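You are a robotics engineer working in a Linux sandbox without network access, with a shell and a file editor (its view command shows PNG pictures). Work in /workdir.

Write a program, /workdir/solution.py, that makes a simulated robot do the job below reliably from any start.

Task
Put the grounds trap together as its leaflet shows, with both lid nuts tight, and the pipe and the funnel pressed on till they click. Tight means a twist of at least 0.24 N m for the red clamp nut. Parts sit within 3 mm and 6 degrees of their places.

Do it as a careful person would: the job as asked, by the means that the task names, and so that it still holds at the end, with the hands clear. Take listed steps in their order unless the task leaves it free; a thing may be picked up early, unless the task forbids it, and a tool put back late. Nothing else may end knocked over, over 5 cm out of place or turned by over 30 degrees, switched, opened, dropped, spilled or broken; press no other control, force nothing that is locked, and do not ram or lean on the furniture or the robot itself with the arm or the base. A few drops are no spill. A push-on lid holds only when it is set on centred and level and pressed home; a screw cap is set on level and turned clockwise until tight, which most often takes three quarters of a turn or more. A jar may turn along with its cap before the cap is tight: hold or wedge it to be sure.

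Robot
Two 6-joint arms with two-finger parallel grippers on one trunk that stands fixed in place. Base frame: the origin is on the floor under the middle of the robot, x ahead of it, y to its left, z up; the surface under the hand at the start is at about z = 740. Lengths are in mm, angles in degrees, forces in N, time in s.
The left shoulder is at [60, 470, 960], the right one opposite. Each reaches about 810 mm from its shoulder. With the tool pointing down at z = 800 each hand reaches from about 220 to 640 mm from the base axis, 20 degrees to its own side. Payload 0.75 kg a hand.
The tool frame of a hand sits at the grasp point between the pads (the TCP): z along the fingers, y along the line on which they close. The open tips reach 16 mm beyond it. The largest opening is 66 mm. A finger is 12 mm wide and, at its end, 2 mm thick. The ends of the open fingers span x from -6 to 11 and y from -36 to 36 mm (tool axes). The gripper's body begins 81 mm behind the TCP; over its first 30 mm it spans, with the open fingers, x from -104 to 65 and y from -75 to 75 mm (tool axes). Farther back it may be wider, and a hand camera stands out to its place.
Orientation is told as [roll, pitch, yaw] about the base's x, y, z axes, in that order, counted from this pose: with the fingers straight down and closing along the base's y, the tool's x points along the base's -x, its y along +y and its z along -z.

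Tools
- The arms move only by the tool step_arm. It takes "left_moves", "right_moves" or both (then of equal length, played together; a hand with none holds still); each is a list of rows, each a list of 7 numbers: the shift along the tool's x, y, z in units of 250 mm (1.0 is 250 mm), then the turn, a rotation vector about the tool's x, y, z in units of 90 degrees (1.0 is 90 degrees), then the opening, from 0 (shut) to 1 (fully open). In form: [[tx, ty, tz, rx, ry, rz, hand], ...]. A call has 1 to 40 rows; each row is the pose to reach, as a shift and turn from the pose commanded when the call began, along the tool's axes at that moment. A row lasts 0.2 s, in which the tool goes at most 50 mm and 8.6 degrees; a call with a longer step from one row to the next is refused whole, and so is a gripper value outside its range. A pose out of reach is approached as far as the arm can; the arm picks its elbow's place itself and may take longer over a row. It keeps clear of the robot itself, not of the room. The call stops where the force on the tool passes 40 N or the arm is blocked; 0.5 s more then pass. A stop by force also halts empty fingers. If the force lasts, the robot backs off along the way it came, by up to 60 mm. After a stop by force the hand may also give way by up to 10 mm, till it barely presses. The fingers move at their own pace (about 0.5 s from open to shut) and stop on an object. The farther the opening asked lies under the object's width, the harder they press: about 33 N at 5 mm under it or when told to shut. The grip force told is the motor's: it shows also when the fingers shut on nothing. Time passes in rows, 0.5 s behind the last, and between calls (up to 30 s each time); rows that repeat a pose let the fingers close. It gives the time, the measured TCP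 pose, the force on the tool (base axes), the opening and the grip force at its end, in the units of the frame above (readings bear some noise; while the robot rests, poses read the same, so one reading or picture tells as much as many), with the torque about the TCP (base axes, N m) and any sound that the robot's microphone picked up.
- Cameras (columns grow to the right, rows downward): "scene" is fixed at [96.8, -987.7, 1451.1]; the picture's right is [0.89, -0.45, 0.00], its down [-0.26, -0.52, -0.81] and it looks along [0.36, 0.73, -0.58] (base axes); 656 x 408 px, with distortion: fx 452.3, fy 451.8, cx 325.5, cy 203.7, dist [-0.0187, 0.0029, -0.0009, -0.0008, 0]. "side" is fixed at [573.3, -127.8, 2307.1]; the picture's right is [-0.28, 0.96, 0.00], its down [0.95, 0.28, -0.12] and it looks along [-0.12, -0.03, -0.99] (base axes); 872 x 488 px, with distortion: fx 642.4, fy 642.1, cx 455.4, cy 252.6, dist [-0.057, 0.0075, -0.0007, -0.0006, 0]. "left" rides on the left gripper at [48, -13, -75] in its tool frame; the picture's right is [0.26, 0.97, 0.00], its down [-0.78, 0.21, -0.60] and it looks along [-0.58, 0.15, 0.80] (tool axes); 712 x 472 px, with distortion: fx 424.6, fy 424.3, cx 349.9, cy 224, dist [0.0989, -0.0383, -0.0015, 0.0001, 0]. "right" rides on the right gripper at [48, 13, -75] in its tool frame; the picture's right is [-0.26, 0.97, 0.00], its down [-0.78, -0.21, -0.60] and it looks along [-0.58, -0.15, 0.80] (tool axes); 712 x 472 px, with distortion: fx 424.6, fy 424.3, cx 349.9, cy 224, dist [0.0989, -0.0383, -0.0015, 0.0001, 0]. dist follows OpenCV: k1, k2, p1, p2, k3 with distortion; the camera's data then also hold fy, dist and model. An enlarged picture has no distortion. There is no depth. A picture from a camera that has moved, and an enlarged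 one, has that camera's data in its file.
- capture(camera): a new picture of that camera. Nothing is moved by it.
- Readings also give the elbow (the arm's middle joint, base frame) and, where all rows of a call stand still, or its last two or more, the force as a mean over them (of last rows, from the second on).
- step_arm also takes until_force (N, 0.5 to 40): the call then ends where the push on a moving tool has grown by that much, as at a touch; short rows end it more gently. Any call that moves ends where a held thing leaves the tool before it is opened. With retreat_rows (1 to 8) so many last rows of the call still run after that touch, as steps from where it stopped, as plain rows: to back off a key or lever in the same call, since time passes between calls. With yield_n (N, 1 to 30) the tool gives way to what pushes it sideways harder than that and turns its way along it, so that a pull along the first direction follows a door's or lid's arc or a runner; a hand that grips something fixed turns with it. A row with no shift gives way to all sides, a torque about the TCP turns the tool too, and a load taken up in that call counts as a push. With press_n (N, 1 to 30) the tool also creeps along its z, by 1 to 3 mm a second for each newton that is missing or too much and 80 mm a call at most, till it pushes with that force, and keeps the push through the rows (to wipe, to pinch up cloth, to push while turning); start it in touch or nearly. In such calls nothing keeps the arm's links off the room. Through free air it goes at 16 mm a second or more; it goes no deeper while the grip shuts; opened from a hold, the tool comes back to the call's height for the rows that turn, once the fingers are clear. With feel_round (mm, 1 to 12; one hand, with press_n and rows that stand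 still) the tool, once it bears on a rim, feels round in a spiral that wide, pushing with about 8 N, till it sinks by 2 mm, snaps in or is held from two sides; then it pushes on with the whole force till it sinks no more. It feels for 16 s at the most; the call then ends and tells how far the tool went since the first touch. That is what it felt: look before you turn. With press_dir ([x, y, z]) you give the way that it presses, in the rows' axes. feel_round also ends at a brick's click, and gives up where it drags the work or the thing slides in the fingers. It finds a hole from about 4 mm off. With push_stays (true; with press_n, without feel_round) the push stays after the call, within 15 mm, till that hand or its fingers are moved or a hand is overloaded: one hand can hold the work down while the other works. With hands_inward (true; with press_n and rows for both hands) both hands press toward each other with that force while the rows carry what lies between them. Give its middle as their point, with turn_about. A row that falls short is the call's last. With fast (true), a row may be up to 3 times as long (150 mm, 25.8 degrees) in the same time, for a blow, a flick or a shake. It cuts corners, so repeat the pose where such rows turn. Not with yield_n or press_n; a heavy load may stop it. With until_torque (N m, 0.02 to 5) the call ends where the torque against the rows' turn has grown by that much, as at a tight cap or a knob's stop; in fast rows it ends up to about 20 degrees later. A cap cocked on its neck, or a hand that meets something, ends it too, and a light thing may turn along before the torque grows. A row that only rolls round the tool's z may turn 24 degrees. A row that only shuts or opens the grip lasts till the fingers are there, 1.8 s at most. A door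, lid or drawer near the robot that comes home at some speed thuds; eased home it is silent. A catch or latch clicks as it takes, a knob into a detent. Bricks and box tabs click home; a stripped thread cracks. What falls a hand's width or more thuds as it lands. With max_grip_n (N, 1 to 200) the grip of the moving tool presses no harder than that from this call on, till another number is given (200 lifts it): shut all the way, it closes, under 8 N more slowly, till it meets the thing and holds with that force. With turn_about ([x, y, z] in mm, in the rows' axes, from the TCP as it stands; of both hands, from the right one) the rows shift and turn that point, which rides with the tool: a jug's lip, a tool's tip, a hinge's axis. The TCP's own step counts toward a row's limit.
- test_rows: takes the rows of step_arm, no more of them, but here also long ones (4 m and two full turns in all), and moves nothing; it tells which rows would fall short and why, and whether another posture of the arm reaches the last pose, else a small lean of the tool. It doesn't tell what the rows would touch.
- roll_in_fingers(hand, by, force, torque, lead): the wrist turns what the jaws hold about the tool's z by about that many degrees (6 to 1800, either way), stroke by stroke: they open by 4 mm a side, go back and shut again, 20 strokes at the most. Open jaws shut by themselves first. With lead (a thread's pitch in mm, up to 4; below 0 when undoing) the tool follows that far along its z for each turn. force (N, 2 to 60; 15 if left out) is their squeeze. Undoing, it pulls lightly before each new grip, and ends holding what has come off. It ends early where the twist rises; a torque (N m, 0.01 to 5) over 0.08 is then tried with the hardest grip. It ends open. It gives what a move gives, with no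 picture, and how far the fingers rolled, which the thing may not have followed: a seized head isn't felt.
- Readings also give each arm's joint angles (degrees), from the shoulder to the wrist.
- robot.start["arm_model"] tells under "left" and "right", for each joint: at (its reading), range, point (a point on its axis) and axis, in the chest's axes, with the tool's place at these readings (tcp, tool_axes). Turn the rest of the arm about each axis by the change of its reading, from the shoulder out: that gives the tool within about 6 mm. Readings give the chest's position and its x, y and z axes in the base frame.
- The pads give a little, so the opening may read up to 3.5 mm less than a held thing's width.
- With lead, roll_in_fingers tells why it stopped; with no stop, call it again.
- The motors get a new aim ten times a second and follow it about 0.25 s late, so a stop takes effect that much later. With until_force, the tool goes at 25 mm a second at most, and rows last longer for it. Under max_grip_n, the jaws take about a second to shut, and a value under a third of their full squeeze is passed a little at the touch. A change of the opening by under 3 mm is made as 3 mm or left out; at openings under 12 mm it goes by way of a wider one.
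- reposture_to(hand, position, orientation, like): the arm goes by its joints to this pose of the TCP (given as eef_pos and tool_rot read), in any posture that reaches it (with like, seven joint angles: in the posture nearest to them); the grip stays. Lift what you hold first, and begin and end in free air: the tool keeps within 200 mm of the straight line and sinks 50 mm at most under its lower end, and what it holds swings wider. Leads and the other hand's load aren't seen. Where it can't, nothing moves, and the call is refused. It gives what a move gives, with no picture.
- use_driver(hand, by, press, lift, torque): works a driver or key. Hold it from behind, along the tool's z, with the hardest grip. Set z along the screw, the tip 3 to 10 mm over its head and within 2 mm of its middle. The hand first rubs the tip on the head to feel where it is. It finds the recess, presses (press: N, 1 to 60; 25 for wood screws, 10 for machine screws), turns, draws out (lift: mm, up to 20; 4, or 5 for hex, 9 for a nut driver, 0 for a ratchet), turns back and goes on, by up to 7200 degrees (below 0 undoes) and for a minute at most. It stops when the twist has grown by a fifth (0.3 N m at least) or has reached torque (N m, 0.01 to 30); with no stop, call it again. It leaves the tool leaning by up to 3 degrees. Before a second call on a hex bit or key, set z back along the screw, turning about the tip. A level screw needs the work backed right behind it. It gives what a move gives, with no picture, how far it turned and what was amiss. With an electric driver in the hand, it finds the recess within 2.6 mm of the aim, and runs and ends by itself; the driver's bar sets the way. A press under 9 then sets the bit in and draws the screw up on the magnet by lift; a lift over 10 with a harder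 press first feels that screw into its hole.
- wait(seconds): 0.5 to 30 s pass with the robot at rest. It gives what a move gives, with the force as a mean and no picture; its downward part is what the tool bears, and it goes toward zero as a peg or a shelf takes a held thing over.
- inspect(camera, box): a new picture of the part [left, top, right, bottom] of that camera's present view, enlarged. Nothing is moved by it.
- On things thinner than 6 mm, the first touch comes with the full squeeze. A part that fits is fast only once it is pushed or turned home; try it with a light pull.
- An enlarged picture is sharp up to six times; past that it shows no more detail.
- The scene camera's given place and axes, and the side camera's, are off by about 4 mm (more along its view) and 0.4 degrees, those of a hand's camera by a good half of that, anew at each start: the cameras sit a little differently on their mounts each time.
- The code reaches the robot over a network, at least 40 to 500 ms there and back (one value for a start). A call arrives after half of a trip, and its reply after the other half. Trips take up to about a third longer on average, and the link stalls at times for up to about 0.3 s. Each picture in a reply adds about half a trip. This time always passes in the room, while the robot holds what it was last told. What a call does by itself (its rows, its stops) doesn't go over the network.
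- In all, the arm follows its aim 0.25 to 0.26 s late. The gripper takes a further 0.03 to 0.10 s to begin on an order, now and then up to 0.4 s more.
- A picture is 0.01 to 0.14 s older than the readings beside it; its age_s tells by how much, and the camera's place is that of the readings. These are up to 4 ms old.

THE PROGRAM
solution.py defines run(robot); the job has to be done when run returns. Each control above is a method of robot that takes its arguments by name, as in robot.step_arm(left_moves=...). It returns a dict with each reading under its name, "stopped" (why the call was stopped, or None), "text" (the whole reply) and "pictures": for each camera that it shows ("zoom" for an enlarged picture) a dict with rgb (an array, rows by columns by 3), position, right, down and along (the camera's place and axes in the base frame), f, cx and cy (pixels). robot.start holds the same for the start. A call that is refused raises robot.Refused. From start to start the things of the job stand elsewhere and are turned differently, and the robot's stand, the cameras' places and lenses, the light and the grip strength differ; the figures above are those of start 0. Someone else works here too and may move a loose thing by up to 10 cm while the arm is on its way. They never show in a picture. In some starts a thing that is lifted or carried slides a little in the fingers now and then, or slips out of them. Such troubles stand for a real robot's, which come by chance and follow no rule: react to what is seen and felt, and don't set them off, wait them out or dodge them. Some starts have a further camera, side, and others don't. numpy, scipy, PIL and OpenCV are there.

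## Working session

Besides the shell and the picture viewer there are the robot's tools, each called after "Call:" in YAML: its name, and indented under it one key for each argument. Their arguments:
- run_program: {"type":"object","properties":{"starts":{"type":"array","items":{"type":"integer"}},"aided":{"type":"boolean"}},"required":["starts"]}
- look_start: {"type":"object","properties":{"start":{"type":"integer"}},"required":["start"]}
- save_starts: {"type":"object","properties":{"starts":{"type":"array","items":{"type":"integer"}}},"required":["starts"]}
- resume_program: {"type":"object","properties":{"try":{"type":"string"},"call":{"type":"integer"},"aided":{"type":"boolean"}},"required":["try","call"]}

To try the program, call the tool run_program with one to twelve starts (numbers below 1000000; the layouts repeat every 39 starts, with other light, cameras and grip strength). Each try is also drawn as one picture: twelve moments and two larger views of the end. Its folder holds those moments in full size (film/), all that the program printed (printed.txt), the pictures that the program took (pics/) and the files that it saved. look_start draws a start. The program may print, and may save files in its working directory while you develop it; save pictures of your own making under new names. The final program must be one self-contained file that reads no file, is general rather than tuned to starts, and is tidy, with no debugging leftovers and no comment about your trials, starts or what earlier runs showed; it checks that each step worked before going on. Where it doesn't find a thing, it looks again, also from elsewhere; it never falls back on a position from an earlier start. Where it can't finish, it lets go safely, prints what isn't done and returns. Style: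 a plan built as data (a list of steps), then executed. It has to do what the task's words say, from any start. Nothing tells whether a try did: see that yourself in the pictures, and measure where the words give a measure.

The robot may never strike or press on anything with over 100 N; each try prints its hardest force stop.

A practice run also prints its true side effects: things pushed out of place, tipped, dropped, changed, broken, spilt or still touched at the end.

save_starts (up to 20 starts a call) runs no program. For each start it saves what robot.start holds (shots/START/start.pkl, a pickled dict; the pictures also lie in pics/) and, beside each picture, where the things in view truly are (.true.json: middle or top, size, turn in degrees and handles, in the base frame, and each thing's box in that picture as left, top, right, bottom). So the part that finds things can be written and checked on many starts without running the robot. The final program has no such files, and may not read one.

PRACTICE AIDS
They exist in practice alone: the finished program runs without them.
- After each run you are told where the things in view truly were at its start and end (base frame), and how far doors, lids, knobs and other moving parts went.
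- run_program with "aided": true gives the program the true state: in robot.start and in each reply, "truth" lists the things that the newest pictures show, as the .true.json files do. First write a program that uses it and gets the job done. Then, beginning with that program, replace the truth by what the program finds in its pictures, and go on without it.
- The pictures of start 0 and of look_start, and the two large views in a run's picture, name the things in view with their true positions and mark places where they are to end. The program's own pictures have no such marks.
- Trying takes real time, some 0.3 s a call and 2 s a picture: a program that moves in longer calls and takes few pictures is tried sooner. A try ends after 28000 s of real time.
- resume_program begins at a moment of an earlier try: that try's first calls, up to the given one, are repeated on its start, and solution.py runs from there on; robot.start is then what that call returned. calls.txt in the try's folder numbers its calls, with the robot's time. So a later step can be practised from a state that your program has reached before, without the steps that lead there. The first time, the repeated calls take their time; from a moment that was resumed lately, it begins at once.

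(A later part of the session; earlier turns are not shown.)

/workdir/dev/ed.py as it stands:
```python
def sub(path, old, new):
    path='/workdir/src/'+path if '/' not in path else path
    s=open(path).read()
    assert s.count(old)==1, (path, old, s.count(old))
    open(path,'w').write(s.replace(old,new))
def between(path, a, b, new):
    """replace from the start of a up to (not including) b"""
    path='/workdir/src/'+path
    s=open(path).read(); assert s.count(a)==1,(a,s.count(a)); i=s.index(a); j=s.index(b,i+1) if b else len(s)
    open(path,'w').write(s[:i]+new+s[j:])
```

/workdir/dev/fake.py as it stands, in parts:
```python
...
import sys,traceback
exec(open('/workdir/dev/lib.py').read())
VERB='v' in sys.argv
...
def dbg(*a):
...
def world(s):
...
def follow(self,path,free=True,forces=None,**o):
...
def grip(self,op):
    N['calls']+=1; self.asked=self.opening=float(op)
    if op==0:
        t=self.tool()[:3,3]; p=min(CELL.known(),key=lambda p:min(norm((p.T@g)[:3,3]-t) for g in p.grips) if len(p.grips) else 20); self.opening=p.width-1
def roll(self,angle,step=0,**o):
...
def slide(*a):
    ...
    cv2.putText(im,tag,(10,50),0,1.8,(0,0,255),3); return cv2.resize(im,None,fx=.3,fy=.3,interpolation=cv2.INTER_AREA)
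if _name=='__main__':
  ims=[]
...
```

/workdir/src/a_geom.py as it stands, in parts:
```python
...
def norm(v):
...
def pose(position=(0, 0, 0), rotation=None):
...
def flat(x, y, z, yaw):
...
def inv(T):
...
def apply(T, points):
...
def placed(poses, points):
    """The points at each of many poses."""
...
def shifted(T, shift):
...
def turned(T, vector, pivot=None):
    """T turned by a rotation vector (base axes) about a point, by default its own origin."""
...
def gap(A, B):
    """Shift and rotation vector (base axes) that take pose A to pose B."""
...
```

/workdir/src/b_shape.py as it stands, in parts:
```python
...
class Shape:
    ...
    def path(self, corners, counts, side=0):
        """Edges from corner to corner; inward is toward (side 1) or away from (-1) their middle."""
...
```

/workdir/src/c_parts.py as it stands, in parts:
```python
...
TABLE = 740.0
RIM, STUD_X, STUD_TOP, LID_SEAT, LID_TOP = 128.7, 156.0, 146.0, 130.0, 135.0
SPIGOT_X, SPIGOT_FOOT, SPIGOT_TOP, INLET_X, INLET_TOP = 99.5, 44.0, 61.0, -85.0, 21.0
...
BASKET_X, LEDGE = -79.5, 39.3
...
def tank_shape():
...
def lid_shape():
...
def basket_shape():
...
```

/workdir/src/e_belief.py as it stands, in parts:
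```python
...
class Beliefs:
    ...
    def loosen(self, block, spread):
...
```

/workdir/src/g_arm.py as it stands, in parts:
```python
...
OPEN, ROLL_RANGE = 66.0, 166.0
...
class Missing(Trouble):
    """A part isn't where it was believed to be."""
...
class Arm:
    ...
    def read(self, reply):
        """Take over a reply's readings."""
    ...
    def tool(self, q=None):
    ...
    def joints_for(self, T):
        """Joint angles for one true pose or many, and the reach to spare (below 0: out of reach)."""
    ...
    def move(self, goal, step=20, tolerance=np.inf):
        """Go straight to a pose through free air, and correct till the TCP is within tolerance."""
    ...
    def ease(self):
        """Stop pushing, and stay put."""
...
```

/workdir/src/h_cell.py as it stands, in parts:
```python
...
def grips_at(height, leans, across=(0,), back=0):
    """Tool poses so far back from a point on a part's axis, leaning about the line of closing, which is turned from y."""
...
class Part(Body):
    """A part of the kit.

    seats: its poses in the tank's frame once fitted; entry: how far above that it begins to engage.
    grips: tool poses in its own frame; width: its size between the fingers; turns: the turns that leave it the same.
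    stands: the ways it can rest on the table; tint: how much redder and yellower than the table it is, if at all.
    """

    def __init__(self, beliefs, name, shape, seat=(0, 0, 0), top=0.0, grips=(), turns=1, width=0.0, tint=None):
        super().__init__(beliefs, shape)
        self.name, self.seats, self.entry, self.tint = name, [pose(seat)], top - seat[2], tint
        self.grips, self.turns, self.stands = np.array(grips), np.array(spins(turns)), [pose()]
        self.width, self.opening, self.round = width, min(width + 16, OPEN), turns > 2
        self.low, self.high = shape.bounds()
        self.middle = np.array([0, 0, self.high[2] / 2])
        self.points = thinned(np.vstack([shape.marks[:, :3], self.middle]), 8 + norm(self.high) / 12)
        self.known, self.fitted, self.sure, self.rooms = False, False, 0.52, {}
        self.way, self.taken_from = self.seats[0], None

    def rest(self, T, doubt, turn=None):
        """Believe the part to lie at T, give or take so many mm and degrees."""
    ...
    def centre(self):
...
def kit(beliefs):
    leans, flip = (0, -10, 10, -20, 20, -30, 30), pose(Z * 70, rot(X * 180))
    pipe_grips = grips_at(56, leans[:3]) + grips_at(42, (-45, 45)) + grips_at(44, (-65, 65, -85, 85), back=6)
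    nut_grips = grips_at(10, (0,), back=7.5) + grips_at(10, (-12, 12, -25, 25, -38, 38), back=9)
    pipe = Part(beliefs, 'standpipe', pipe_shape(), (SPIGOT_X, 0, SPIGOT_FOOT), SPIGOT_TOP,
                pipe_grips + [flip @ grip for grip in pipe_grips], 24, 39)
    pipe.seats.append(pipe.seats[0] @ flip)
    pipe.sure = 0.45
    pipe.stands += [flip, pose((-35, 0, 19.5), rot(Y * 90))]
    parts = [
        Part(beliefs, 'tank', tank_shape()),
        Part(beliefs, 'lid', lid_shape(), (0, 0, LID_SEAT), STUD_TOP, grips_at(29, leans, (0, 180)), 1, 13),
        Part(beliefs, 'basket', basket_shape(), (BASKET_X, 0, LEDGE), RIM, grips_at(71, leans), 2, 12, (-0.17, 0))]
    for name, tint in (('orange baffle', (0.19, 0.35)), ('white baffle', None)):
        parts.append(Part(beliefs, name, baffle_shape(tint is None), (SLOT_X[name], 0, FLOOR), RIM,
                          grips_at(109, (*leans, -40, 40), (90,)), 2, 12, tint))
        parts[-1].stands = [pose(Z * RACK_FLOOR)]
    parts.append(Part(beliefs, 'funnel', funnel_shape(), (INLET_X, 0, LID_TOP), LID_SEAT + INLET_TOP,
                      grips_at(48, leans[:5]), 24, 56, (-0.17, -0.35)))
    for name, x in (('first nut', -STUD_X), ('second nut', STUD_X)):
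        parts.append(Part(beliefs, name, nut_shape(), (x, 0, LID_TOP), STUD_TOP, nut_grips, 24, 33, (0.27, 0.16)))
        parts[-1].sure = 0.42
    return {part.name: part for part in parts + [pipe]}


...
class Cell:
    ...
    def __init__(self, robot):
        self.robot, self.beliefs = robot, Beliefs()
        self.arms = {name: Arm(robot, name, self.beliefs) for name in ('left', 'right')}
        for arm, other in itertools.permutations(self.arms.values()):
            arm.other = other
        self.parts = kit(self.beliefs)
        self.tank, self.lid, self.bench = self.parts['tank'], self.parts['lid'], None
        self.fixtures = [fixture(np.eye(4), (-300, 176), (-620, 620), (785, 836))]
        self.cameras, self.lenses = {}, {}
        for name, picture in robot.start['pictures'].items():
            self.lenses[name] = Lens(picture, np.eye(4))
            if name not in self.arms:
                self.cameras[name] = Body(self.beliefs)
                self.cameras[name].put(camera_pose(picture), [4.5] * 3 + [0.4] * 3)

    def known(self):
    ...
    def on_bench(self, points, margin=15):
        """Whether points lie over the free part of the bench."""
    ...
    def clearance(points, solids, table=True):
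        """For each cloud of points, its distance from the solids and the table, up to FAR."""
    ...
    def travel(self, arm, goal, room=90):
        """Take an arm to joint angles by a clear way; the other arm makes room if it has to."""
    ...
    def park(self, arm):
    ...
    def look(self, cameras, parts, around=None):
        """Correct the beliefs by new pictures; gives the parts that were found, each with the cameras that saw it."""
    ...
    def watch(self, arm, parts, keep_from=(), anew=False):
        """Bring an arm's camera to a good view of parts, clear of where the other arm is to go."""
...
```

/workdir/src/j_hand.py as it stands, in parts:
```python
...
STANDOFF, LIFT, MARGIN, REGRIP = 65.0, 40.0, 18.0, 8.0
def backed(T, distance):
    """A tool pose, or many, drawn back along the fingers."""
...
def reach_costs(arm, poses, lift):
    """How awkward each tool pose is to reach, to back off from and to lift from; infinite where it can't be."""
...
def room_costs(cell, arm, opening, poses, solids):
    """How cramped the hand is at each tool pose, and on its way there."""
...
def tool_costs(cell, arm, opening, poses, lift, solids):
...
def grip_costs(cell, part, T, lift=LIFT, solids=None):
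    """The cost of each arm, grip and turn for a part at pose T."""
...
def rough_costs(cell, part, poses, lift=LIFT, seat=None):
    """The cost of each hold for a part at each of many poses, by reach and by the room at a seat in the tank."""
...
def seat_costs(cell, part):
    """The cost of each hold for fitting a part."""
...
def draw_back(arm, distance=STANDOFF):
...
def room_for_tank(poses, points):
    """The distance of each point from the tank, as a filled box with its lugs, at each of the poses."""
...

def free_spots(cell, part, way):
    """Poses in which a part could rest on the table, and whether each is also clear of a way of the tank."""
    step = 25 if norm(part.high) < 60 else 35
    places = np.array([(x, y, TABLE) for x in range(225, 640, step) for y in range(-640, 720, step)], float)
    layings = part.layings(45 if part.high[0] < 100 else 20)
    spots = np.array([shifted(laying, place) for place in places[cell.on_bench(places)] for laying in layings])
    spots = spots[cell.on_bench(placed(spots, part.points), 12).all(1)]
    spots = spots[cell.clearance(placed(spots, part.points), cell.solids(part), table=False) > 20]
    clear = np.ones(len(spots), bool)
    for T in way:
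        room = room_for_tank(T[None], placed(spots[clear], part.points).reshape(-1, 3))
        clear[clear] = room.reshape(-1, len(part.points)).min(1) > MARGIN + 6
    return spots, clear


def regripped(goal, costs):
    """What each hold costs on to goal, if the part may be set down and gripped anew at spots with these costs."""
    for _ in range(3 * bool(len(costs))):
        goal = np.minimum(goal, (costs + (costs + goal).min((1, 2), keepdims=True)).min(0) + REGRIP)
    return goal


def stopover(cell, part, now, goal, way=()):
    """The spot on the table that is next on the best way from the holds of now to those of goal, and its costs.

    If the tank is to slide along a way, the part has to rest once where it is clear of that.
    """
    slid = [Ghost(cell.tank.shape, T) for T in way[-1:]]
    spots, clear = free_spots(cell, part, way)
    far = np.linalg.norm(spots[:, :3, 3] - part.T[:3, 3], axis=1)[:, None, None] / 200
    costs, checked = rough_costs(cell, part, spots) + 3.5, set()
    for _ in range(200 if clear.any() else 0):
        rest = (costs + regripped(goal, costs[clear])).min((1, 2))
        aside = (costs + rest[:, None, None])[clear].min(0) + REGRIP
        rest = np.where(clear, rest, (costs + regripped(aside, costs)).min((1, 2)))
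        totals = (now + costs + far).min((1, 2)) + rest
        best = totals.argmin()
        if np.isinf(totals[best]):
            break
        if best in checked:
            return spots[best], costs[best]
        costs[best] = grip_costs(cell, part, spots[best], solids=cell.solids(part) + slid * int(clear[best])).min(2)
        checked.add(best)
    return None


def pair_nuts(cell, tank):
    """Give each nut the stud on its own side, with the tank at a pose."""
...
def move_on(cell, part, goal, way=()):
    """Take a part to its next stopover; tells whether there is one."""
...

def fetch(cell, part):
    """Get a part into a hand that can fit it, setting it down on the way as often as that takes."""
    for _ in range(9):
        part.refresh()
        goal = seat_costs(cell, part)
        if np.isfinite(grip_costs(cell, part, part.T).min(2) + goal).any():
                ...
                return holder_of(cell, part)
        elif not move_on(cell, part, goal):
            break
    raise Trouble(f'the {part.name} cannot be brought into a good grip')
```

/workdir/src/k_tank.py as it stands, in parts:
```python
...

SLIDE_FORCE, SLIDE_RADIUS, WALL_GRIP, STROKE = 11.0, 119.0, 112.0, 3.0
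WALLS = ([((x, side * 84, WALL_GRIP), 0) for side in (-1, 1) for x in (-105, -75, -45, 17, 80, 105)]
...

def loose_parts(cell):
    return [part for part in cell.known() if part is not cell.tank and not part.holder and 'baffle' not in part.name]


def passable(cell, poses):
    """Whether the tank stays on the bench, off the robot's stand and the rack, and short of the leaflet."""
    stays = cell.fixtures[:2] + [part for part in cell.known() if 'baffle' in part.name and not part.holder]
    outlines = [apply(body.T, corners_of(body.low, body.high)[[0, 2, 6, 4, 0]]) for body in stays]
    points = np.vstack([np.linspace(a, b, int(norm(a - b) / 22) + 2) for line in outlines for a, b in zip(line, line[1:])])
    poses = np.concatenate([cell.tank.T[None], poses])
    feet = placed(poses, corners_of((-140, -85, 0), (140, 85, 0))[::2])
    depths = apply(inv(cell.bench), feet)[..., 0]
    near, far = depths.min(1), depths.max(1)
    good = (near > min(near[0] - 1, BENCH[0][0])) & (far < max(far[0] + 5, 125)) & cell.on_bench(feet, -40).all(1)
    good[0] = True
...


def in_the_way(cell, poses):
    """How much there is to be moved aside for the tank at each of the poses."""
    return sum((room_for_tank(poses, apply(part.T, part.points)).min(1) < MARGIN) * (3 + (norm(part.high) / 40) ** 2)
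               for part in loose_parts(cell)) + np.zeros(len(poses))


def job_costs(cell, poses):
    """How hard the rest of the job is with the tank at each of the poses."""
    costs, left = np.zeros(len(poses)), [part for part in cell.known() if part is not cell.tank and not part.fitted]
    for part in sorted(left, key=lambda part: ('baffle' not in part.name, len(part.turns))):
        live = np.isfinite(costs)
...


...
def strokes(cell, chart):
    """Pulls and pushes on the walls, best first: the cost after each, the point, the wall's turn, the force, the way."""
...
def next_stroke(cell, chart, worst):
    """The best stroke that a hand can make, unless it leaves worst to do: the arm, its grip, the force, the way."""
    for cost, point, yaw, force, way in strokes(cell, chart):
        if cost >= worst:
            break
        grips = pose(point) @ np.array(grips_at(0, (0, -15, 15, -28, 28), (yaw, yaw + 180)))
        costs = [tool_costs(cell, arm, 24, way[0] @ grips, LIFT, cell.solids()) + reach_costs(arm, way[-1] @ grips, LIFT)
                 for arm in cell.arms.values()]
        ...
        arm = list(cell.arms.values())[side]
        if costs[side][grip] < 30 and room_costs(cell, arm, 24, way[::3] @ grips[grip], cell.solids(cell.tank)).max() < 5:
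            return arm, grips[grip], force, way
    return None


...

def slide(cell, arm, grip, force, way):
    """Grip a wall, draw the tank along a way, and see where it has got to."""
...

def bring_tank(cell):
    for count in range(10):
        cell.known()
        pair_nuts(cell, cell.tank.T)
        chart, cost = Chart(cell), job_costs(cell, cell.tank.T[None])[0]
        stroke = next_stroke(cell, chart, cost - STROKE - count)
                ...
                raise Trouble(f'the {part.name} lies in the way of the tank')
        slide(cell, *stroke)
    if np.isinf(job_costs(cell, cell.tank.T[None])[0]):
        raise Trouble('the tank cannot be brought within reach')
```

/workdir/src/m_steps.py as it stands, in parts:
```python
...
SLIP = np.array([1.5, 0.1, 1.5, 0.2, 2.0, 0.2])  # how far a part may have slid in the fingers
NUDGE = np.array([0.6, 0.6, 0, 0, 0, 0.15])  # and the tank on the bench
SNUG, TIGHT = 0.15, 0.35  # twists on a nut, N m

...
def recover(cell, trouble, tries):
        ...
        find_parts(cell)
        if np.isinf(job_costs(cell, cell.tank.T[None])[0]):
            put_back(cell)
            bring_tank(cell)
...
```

View /workdir/v/a.png

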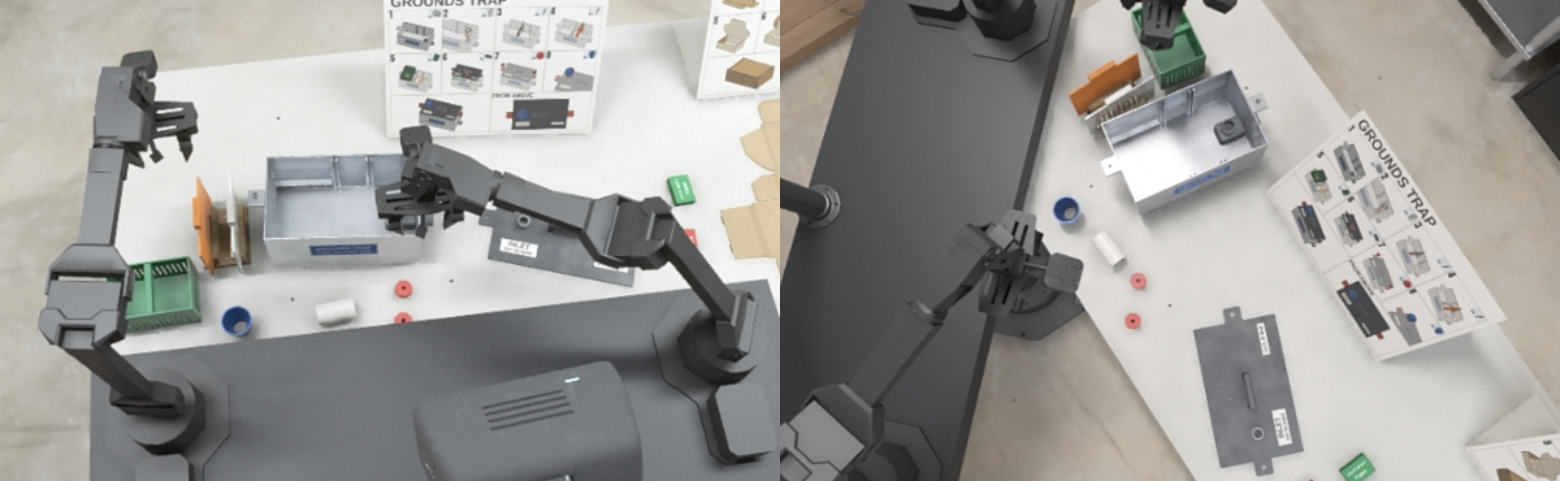

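```bash
cd /workdir && cp -r src old/src_1730 && python3 - <<'E'
import sys; sys.path.insert(0,'/workdir/dev')
from ed import sub,between
sub('h_cell.py',"""    stands: the ways it can rest on the table; tint: how much redder and yellower than the table it is, if at all.
""","""    stands: the ways it can rest on the table; tint: how much redder and yellower than the table it is, if at all.
    drags: tool poses by which it can be dragged, though not lifted, and the opening for them.
""")
sub('h_cell.py',"        self.way, self.taken_from = self.seats[0], None\n","        self.way, self.taken_from, self.drags, self.drag_opening = self.seats[0], None, [], 24\n")
sub('h_cell.py',"for grip in pipe_grips], 24, 39)","for grip in pipe_grips], 48, 39)")
between('h_cell.py',"    parts = [\n        Part(beliefs, 'tank'","    for name, tint in",'''    lid = Part(beliefs, 'lid', lid_shape(), (0, 0, LID_SEAT), STUD_TOP, grips_at(29, leans, (0, 180)), 1, 13)
    lid.drags, lid.drag_opening = pose(X * INLET_X) @ np.array(grips_at(18.5, (45, 58), range(0, 360, 15))), 44
    basket = Part(beliefs, 'basket', basket_shape(), (BASKET_X, 0, LEDGE), RIM, grips_at(71, leans), 2, 12, (-0.17, 0))
    basket.drags = [turn @ pose(place) @ grip for turn in basket.turns
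                    for place, yaw in (((0, 75.5, 0), 0), ((50.5, 40, 0), 90), ((50.5, -40, 0), 90))
                    for grip in grips_at(73, (35, 50), (yaw, yaw + 180))]
    parts = [Part(beliefs, 'tank', tank_shape()), lid, basket]
''')
sub('h_cell.py',"        self.tank, self.lid, self.bench = self.parts['tank'], self.parts['lid'], None\n","        self.tank, self.lid, self.bench, self.hemmed = self.parts['tank'], self.parts['lid'], None, []\n")

between('j_hand.py','def free_spots','def regripped','''def free_spots(cell, part, way):
    """Poses in which a part could rest on the table, and how far each is from a way of the tank."""
    step = 25 if norm(part.high) < 60 else 35
    places = np.array([(x, y, TABLE) for x in range(225, 640, step) for y in range(-640, 720, step)], float)
    layings = part.layings(45 if part.high[0] < 100 else 20)
    spots = np.array([shifted(laying, place) for place in places[cell.on_bench(places)] for laying in layings])
    spots = spots[cell.on_bench(placed(spots, part.points), 12).all(1)]
    spots = spots[cell.clearance(placed(spots, part.points), cell.solids(part), table=False) > 20]
    room = np.full(len(spots), np.inf)
    for T in way:
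        clear = room > MARGIN
        gaps = room_for_tank(T[None], placed(spots[clear], part.points).reshape(-1, 3))
        room[clear] = np.minimum(room[clear], gaps.reshape(-1, len(part.points)).min(1))
    return spots, room


''')
sub('j_hand.py',"""    spots, clear = free_spots(cell, part, way)
    far = np.linalg.norm(spots[:, :3, 3] - part.T[:3, 3], axis=1)[:, None, None] / 200
""","""    spots, room = free_spots(cell, part, way)
    clear = room > MARGIN + 6
    far = (np.linalg.norm(spots[:, :3, 3] - part.T[:3, 3], axis=1) / 200 + np.clip(7 - room / 12, 0, 5))[:, None, None]
""")
sub('j_hand.py','''def fetch(cell, part):''','''def loose_parts(cell):
    return [part for part in cell.known() if part is not cell.tank and not part.holder and 'baffle' not in part.name]


def make_room(cell, part):
    """Move aside a loose part that lies close to another, as if the tank were to come there; tells if there was one."""
    here = [flat(*part.centre()[:2], TABLE, 90)]
    return any(other is not part and room_for_tank(np.array(here), apply(other.T, other.points)).min() == 0
               and move_on(cell, other, seat_costs(cell, other), here)
               for other in sorted(loose_parts(cell), key=lambda other: norm(other.centre() - part.centre())))


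def fetch(cell, part):''')
sub('j_hand.py',"        elif not move_on(cell, part, goal):\n","        elif part in hemmed_parts(cell) or not (move_on(cell, part, goal) or make_room(cell, part)):\n")
sub('j_hand.py','''def make_room(cell, part):''','''def hemmed_parts(cell):
    """The loose parts that no hand could take even if the other loose ones were gone."""
    loose = loose_parts(cell)
    return [part for part in loose if np.isinf(grip_costs(cell, part, part.T, solids=cell.solids(*loose)).min())]


def make_room(cell, part):''')

between('k_tank.py','def loose_parts','def passable','')
sub('k_tank.py','''    """Whether the tank stays on the bench, off the robot's stand and the rack, and short of the leaflet."""
    stays = cell.fixtures[:2] + [part for part in cell.known() if 'baffle' in part.name and not part.holder]
''','''    """Whether the tank stays on the bench, off what can't be moved aside, and short of the leaflet."""
    stays = cell.fixtures[:2] + cell.hemmed + [part for part in cell.known() if 'baffle' in part.name and not part.holder]
''')
between('k_tank.py','def in_the_way','def job_costs','''def in_the_way(cell, poses):
    """How much there is to be moved aside, or stays hemmed in, with the tank at each of the poses."""
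    costs = np.zeros(len(poses))
    for part in loose_parts(cell):
        room = room_for_tank(poses, apply(part.T, part.points)).min(1)
        costs += np.maximum(110 - room, 0) if part in cell.hemmed else (room < MARGIN) * (3 + (norm(part.high) / 40) ** 2)
    return costs


''')
sub('k_tank.py',"            return arm, grips[grip], force, way\n","            return arm, grips[grip], force * SLIDE_FORCE, way\n")
between('k_tank.py','def slide(cell','def bring_tank','''def slide(cell, part, arm, grip, force, way):
    """Grip a part, draw it along a way on the bench with a force (in its own axes), and see where it has got to."""
    cell.park(arm.other)
    arm.asked = OPEN
    cell.travel(arm, arm.joints_for(backed(part.T @ grip, STANDOFF))[0])
    cell.beliefs.loosen(part, NUDGE)
    if part not in cell.look([arm.name], [part]):
        raise Missing(part)
    way = part.T @ inv(way[0]) @ way
    arm.asked = part.drag_opening
    arm.move(backed(way[0] @ grip, 38), tolerance=2.5)
    arm.move(way[0] @ grip, step=8, tolerance=2.5)
    arm.grip(0)
    ramp = np.minimum(np.arange(1, len(way) + 1) / 3, 1)
    arm.follow(arm.joints_for(way @ grip)[0], free=False, forces=way[:, :3, :3] @ force * ramp[:, None])
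    dbg('slid', part.name, arm.name, grip[:3, 3], force, len(way), 'miss', np.r_[gap(way[-1] @ grip, arm.tool())], 'F', arm.force, arm.opening)
    arm.ease()
    arm.grip(part.drag_opening)
    part.rest(shifted(way[-1], gap(way[-1] @ grip, arm.tool())[0] * (1, 1, 0)), 5 + len(way) / 4, 2 + len(way) / 6)
    draw_back(arm)
    cell.watch(arm, [part])
    if part not in cell.look([arm.name], [part]):
        raise Missing(part)


def draw_near(cell, part):
    """Drag a part that can't be lifted where it lies to where it can."""
    moves = np.array(list(itertools.product(range(-180, 181, 30), range(-180, 181, 30), range(-60, 61, 20))))
    ends = np.array([shifted(turned(part.T, Z * yaw), (x, y, 0)) for x, y, yaw in moves])
    costs = rough_costs(cell, part, ends).min((1, 2)) + np.linalg.norm(moves * (1, 1, 2), axis=1) / 60
    solids, grips = cell.solids(part), np.array(part.drags)
    for end in ends[costs.argsort()[:np.isfinite(costs).sum()]]:
        way = np.array([between(part.T, end, share) for share in np.linspace(0, 1, 25)])
        if cell.on_bench(end[:3, 3], 70) and cell.clearance(placed(way, part.points), solids, table=False).min() > 12:
            for arm in cell.arms.values():
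                effort = sum(tool_costs(cell, arm, part.drag_opening, T @ grips, 0, solids) for T in way[::8])
                if np.isfinite(effort.min()) and np.isfinite(grip_costs(cell, part, end).min()):
                    return slide(cell, part, arm, grips[effort.argmin()], np.zeros(3), way)
    return None


''')
sub('k_tank.py',"""    for count in range(10):
        cell.known()
        pair_nuts(cell, cell.tank.T)
""","""    for part in hemmed_parts(cell):
        if len(part.drags):
            draw_near(cell, part)
    for count in range(10):
        cell.hemmed = hemmed_parts(cell)
        pair_nuts(cell, cell.tank.T)
""")
sub('k_tank.py',"        slide(cell, *stroke)\n","        slide(cell, cell.tank, *stroke)\n")
sub('k_tank.py',"SLIDE_FORCE, SLIDE_RADIUS,","NUDGE = np.array([0.6, 0.6, 0, 0, 0, 0.15])  # how far a part may have shifted on the bench unnoticed\nSLIDE_FORCE, SLIDE_RADIUS,")
sub('k_tank.py',"tool_costs(cell, arm, 24, way[0]","tool_costs(cell, arm, opening, way[0]")
sub('k_tank.py',"room_costs(cell, arm, 24, way[::3]","room_costs(cell, arm, opening, way[::3]")
sub('k_tank.py',"""    for cost, point, yaw, force, way in strokes(cell, chart):
""","""    opening = cell.tank.drag_opening
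    for cost, point, yaw, force, way in strokes(cell, chart):
""")
sub('m_steps.py',"NUDGE = np.array([0.6, 0.6, 0, 0, 0, 0.15])  # and the tank on the bench\n","")
sub('m_steps.py',"        if np.isinf(job_costs(cell, cell.tank.T[None])[0]):\n            put_back","        if np.isinf(job_costs(cell, cell.tank.T[None])[0]) or (tries > 1 and hemmed_parts(cell)):\n            put_back")
s=open('/workdir/dev/fake.py').read()
s=s.replace("min(norm((p.T@g)[:3,3]-t) for g in p.grips) if len(p.grips) else 20)","min(norm((p.T@g)[:3,3]-t) for g in p.grips) if len(p.grips) else 20)")
open('/workdir/dev/fake.py','w').write(s)
E
export OMP_NUM_THREADS=1 OPENBLAS_NUM_THREADS=1
(timeout 280 python3 dev/fake.py 4 17 v 2>&1 | grep -E 'chart|stopover|slid|FAIL| ok |Error|File' | cut -c1-220 ) & (timeout 280 python3 dev/fake.py 16 v 2>&1 | grep -E 'chart|stopover|slid|FAIL| ok |Error|File'| cut -c1-220 > /tmp/16.txt); wait; cat /tmp/16.txt
```

```text
    chart [420. 141.] -95 stay inf best 48.1 goal [400.  87.] -100 (array([338.99,  53.3 ]), '-111')
    stopover standpipe [238.  177.  759.5] (array([435. , 515. , 759.5]), array([0., 1., 0.]))
    stopover first nut [207.   55.  747.7] (array([225. , 260. , 747.7]), array([0., 0., 1.]))
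    stopover second nut [269.   47.  747.7] (array([ 225. , -215. ,  747.7]), array([0., 0., 1.]))
    slid tank right [139. -42. 112.] [ 9.53 -5.5   0.  ] 28 miss [-0. -0.  0. -0.  0. -0.] F [ 0.4  1.6 -0.1] -1.0
    chart [338.99  53.3 ] -111 stay 39.8 best 40.2 goal [280.  67.] -90 None
slide the white baffle in 18s
slide the orange baffle in 20s
4 ok rows 1737 calls 167 pics 61 takes 11 (clear 3) slides 1 arms 18 take cpu 28 [339.  53.] -111 maxcost 18
    chart [443. -53.] -88 stay inf best 72.7 goal [345. -13.] -30 (array([375.17, -73.29]), '-58')
    stopover funnel [246. 154. 765.] (array([225., 235., 765.]), array([0., 0., 1.]))
    stopover first nut [ 241.  -100.   747.7] (array([ 225. , -190. ,  747.7]), array([0., 0., 1.]))
    stopover second nut [315.  -99.  747.7] (array([300. , 285. , 747.7]), array([0., 0., 1.]))
    slid tank left [-105.  -84.  112.] [  0. -11.   0.] 28 miss [-0. -0.  0. -0. -0.  0.] F [ 1.2 -0.5  0.1] -1.0
    chart [375.17 -73.29] -58 stay inf best 45.1 goal [285.   7.] -90 (array([284.55, -28.59]), '-86')
    stopover first nut [ 225.  -190.   747.7] (array([ 325. , -340. ,  747.7]), array([0., 0., 1.]))
    slid tank right [139.  42. 112.] [-7.78 -7.78  0.  ] 31 miss [ 0.  0.  0.  0. -0. -0.] F [-0.5 -0.5 -0.7] -1.0
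    chart [284.55 -28.59] -86 stay 50.4 best 42.8 goal [285.   7.] -90 (array([283.72,   8.96]), '-92')
    slid tank left [-139.  -42.  112.] [-11.   0.   0.] 10 miss [ 0. -0.  0.  0.  0.  0.] F [ 1.2 -0.5  0.1] -1.0
    chart [283.72   8.96] -92 stay 40.9 best 42.0 goal [285.   7.] -90 None
slide the white baffle in 17s
slide the orange baffle in 18s
17 ok rows 1922 calls 195 pics 66 takes 12 (clear 4) slides 3 arms 16 park cpu 23 [284.   9.] -92 maxcost 18
  File "/workdir/dev/fake.py", line 73, in <module>
  File "/workdir/src/m_steps.py", line 208, in set_in
  File "/workdir/src/m_steps.py", line 162, in seat_part
  File "/workdir/src/j_hand.py", line 255, in fetch
    chart [478. 276.] 36 stay 142.1 best 140.8 goal [458.74 284.04] 45 None
    stopover standpipe [367.   40.  759.5] (array([365. , -10. , 759.5]), array([-1.,  0.,  0.]))
slide the white baffle in 17s
slide the orange baffle in 19s
16 FAIL put the lid on: the lid cannot be brought into a good grip rows 723 calls 67 pics 27 takes 5 (clear 0) slides 0 arms 35 watch cpu 21 [478. 276.] 36 maxcost 20
```

```bash
cd /workdir
cat > /tmp/a.py <<'E'
import sys; sys.argv=['x']
src=open('/workdir/dev/fake.py').read(); exec(src[:src.index("if _name=='__main__'")])
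CELL=cell=world(16); part=cell.lid
print([p.name for p in hemmed_parts(cell)])
solids, grips = cell.solids(part), np.array(part.drags)
for arm in cell.arms.values():
    print(arm.name,arm.joints_for(part.T@grips)[1].round(), reach_costs(arm,part.T@grips,0).round(), room_costs(cell,arm,44,part.T@grips,solids).round())
moves = np.array(list(itertools.product(range(-180, 181, 30), range(-180, 181, 30), range(-60, 61, 20))))
ends = np.array([shifted(turned(part.T, Z * yaw), (x, y, 0)) for x, y, yaw in moves])
costs = rough_costs(cell, part, ends).min((1, 2)) + np.linalg.norm(moves * (1, 1, 2), axis=1) / 60
for k in costs.argsort()[:np.isfinite(costs).sum()][:30]:
    end=ends[k]; way = np.array([between(part.T, end, share) for share in np.linspace(0, 1, 25)])
    print(moves[k],'%.1f'%costs[k],apply(inv(cell.bench),end[:3,3]).round(),cell.clearance(placed(way, part.points), solids, table=False).min().round(), [tool_costs(cell, cell.arms['right'], 44, T @ grips, 0, solids).min().round() for T in way[::8]])
E
timeout 200 python3 /tmp/a.py
```

```text
['lid']
left [-264. -242. -255. -231. -257. -233. -270. -249. -293. -277. -323. -313. -357. -355. -394. -399. -430. -442. -463. -481. -492. -515. -514. -541. -529. -559. -536. -567. -535. -565. -525.
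 -553. -507. -532. -482. -503. -452. -467. -417. -426. -380. -382. -344. -339. -311. -299. -283. -265.] [inf inf inf inf inf inf inf inf inf inf inf inf inf inf inf inf inf inf inf inf inf inf inf inf inf inf inf inf inf inf inf inf inf inf inf inf inf inf inf inf inf inf inf inf inf inf inf
 inf] [ 1. inf  1. inf  1. inf  1. inf  1. inf  1. inf  1. inf  1. inf  1. inf  1. inf  1. inf  1. inf  1. inf  1. inf  1. inf  1. inf  1. inf  1. inf  1. inf  1. inf  1. inf  1. inf  1. inf  1.
 inf]
right [-186. -214. -189. -219. -192. -225. -195. -116.  -45.  -26.   -6.  -46.   -3.  -76.  -34.  -16. -129.  -88. -193. -226. -190. -221. -187. -215. -185. -211. -182. -207. -198. -221. -221.
 -248. -238. -267. -247. -278. -247. -279. -240. -270. -225. -253. -203. -227. -182. -207. -184. -210.] [inf inf inf inf inf inf inf inf inf inf inf inf inf inf inf inf inf inf inf inf inf inf inf inf inf inf inf inf inf inf inf inf inf inf inf inf inf inf inf inf inf inf inf inf inf inf inf
 inf] [ 1. inf  1. inf  1. inf  1. inf  1. inf  1. inf  1. inf  1. inf  1. inf  1. inf  1. inf  1. inf  1. inf  1. inf  1. inf  1. inf  1. inf  1. inf  1. inf  1. inf  1. inf  1. inf  1. inf  1.
 inf]
[-150  -60    0] 3.7 [-252. -560.    0.] 14.0 [np.float64(inf), np.float64(6.0), np.float64(6.0), np.float64(6.0)]
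[-150  -90    0] 3.8 [-273. -581.    0.] 32.0 [np.float64(inf), np.float64(6.0), np.float64(6.0), np.float64(6.0)]
[-150  -60   20] 3.8 [-252. -560.    0.] 5.0 [np.float64(inf), np.float64(7.0), np.float64(6.0), np.float64(6.0)]
[-150  -60  -20] 3.8 [-252. -560.    0.] 22.0 [np.float64(inf), np.float64(6.0), np.float64(6.0), np.float64(6.0)]
[-150  -30    0] 3.8 [-231. -539.    0.] 5.0 [np.float64(inf), np.float64(6.0), np.float64(6.0), np.float64(6.0)]
[-150  -90  -20] 3.8 [-273. -581.    0.] 39.0 [np.float64(inf), np.float64(6.0), np.float64(6.0), np.float64(6.0)]
[-150  -90   20] 3.8 [-273. -581.    0.] 23.0 [np.float64(inf), np.float64(6.0), np.float64(6.0), np.float64(6.0)]
[-120  -90    0] 3.8 [-252. -602.    0.] 40.0 [np.float64(inf), np.float64(6.0), np.float64(6.0), np.float64(6.0)]
[-180  -60    0] 3.9 [-273. -539.    0.] 1.0 [np.float64(inf), np.float64(6.0), np.float64(6.0), np.float64(6.0)]
[-180  -30    0] 3.9 [-252. -518.    0.] -0.0 [np.float64(inf), np.float64(6.0), np.float64(6.0), np.float64(6.0)]
[-150  -30  -20] 3.9 [-231. -539.    0.] 6.0 [np.float64(inf), np.float64(6.0), np.float64(6.0), np.float64(6.0)]
[-150  -30   20] 3.9 [-231. -539.    0.] 1.0 [np.float64(inf), np.float64(7.0), np.float64(6.0), np.float64(6.0)]
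[-120  -90   20] 3.9 [-252. -602.    0.] 39.0 [np.float64(inf), np.float64(7.0), np.float64(6.0), np.float64(6.0)]
[-120  -90  -20] 3.9 [-252. -602.    0.] 40.0 [np.float64(inf), np.float64(6.0), np.float64(6.0), np.float64(6.0)]
[-180  -60  -20] 3.9 [-273. -539.    0.] 5.0 [np.float64(inf), np.float64(6.0), np.float64(6.0), np.float64(6.0)]
[-180  -60   20] 3.9 [-273. -539.    0.] -0.0 [np.float64(inf), np.float64(6.0), np.float64(6.0), np.float64(6.0)]
[-120 -120    0] 3.9 [-273. -624.    0.] 40.0 [np.float64(inf), np.float64(6.0), np.float64(6.0), np.float64(6.0)]
[-180  -30   20] 3.9 [-252. -518.    0.] -1.0 [np.float64(inf), np.float64(6.0), np.float64(6.0), np.float64(6.0)]
[-180  -30  -20] 3.9 [-252. -518.    0.] 5.0 [np.float64(inf), np.float64(6.0), np.float64(6.0), np.float64(6.0)]
[-150 -120    0] 4.0 [-294. -602.    0.] 40.0 [np.float64(inf), np.float64(6.0), np.float64(6.0), np.float64(6.0)]
[-180  -90    0] 4.0 [-294. -560.    0.] 12.0 [np.float64(inf), np.float64(6.0), np.float64(6.0), np.float64(6.0)]
[-120  -60    0] 4.0 [-231. -581.    0.] 35.0 [np.float64(inf), np.float64(6.0), np.float64(6.0), np.float64(6.0)]
[-150  -60   40] 4.0 [-252. -560.    0.] 12.0 [np.float64(inf), np.float64(7.0), np.float64(6.0), np.float64(6.0)]
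[-150  -60  -40] 4.0 [-252. -560.    0.] 40.0 [np.float64(inf), np.float64(6.0), np.float64(6.0), np.float64(6.0)]
[-150 -120   20] 4.0 [-294. -602.    0.] 40.0 [np.float64(inf), np.float64(6.0), np.float64(6.0), np.float64(6.0)]
[-150 -120  -20] 4.0 [-294. -602.    0.] 40.0 [np.float64(inf), np.float64(6.0), np.float64(6.0), np.float64(6.0)]
[-120 -120  -20] 4.0 [-273. -624.    0.] 40.0 [np.float64(inf), np.float64(6.0), np.float64(6.0), np.float64(6.0)]
[-120 -120   20] 4.0 [-273. -624.    0.] 40.0 [np.float64(inf), np.float64(7.0), np.float64(6.0), np.float64(6.0)]
[-180    0    0] 4.0 [-231. -496.    0.] 5.0 [np.float64(inf), np.float64(6.0), np.float64(6.0), np.float64(6.0)]
[-180  -90  -20] 4.0 [-294. -560.    0.] 25.0 [np.float64(inf), np.float64(6.0), np.float64(6.0), np.float64(6.0)]
```

```bash
cd /workdir && cat > /tmp/a.py <<'E'
import sys; sys.argv=['x']
src=open('/workdir/dev/fake.py').read(); exec(src[:src.index("if _name=='__main__'")])
CELL=cell=world(16); part=cell.lid; arm=cell.arms['right']; print(arm.links.upper,arm.links.fore,arm.links.hand,arm.links.crook)
for lean in (36,40,44,48,52,56,-44,-52,-60):
    g=part.T@pose(X*INLET_X)@np.array(grips_at(18.5,(lean,),range(0,360,5)))
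    q,sp=arm.joints_for(g); k=sp.argmax(); print(lean,k*5,sp[k].round(),(sp>0).sum(),q[k].round(),reach_costs(arm,g,0).min().round(),room_costs(cell,arm,44,g[k:k+1],cell.solids(part)))
E
timeout 200 python3 /tmp/a.py
```

```text
305.81388130691516 300.0128997226619 199.81744168115054 11.225526788476856
36 80 -53.0 0 [  18.   70.   36.   -5.   38. -172.] inf [1.]
40 80 -24.0 0 [  18.   67.   44.   -7.   29. -170.] inf [1.]
44 80 -5.0 0 [  18.   66.   50.  -10.   21. -167.] inf [1.]
48 75 2.0 1 [  19.   65.   53.  -31.   17. -142.] inf [1.]
52 70 0.0 1 [  21.   65.   55.  -58.   17. -112.] 13.0 [3.28]
56 70 2.0 1 [ 21.  65.  58. -81.  15. -88.] 12.0 [inf]
-44 265 -4.0 0 [17. 65. 50.  2. 21. -3.] inf [2.89]
-52 250 0.0 1 [ 21.  65.  55. -58.  17.  68.] 13.0 [2.22]
-60 250 -0.0 0 [  22.   65.   61. -104.   17.  114.] inf [inf]
```

```bash
cd /workdir && wc -l src/*.py && ls dev runs | head -100
```

```text
   102 src/a_geom.py
   118 src/b_shape.py
   143 src/c_parts.py
   207 src/d_vision.py
   220 src/e_belief.py
    71 src/f_kin.py
   352 src/g_arm.py
   343 src/h_cell.py
   173 src/i_find.py
   255 src/j_hand.py
   194 src/k_tank.py
   397 src/m_steps.py
  2575 total
dev:
ed.py
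fake.py
fakeall.sh
head.py
hook.py
joints.py
lg.py
lib.py
lk.py
mk.sh
plans.py
resid.py
sheet.py
t_cal.py
t_cmd.py
t_line.py
truth.py
x_hand.py
x_nut.py
x_servo.py

runs:
003_start0
004_start0
005_start0
006_start0
007_start0
008_start0
008_start1
008_start2
008_start3
008_start4
008_start5
009_start0
009_start22
009_start9
010_start0
011_start2
012_start2
013_start2
014_start2
015_start2
016_start2
017_start2
018_start2
019_start2
020_start2
021_start2
022_start2
023_start9
024_start9
025_start9
026_start9
027_start9
028_start41
029_start45
030_start9
031_start33
032_start72
033_start111
034_start6
```

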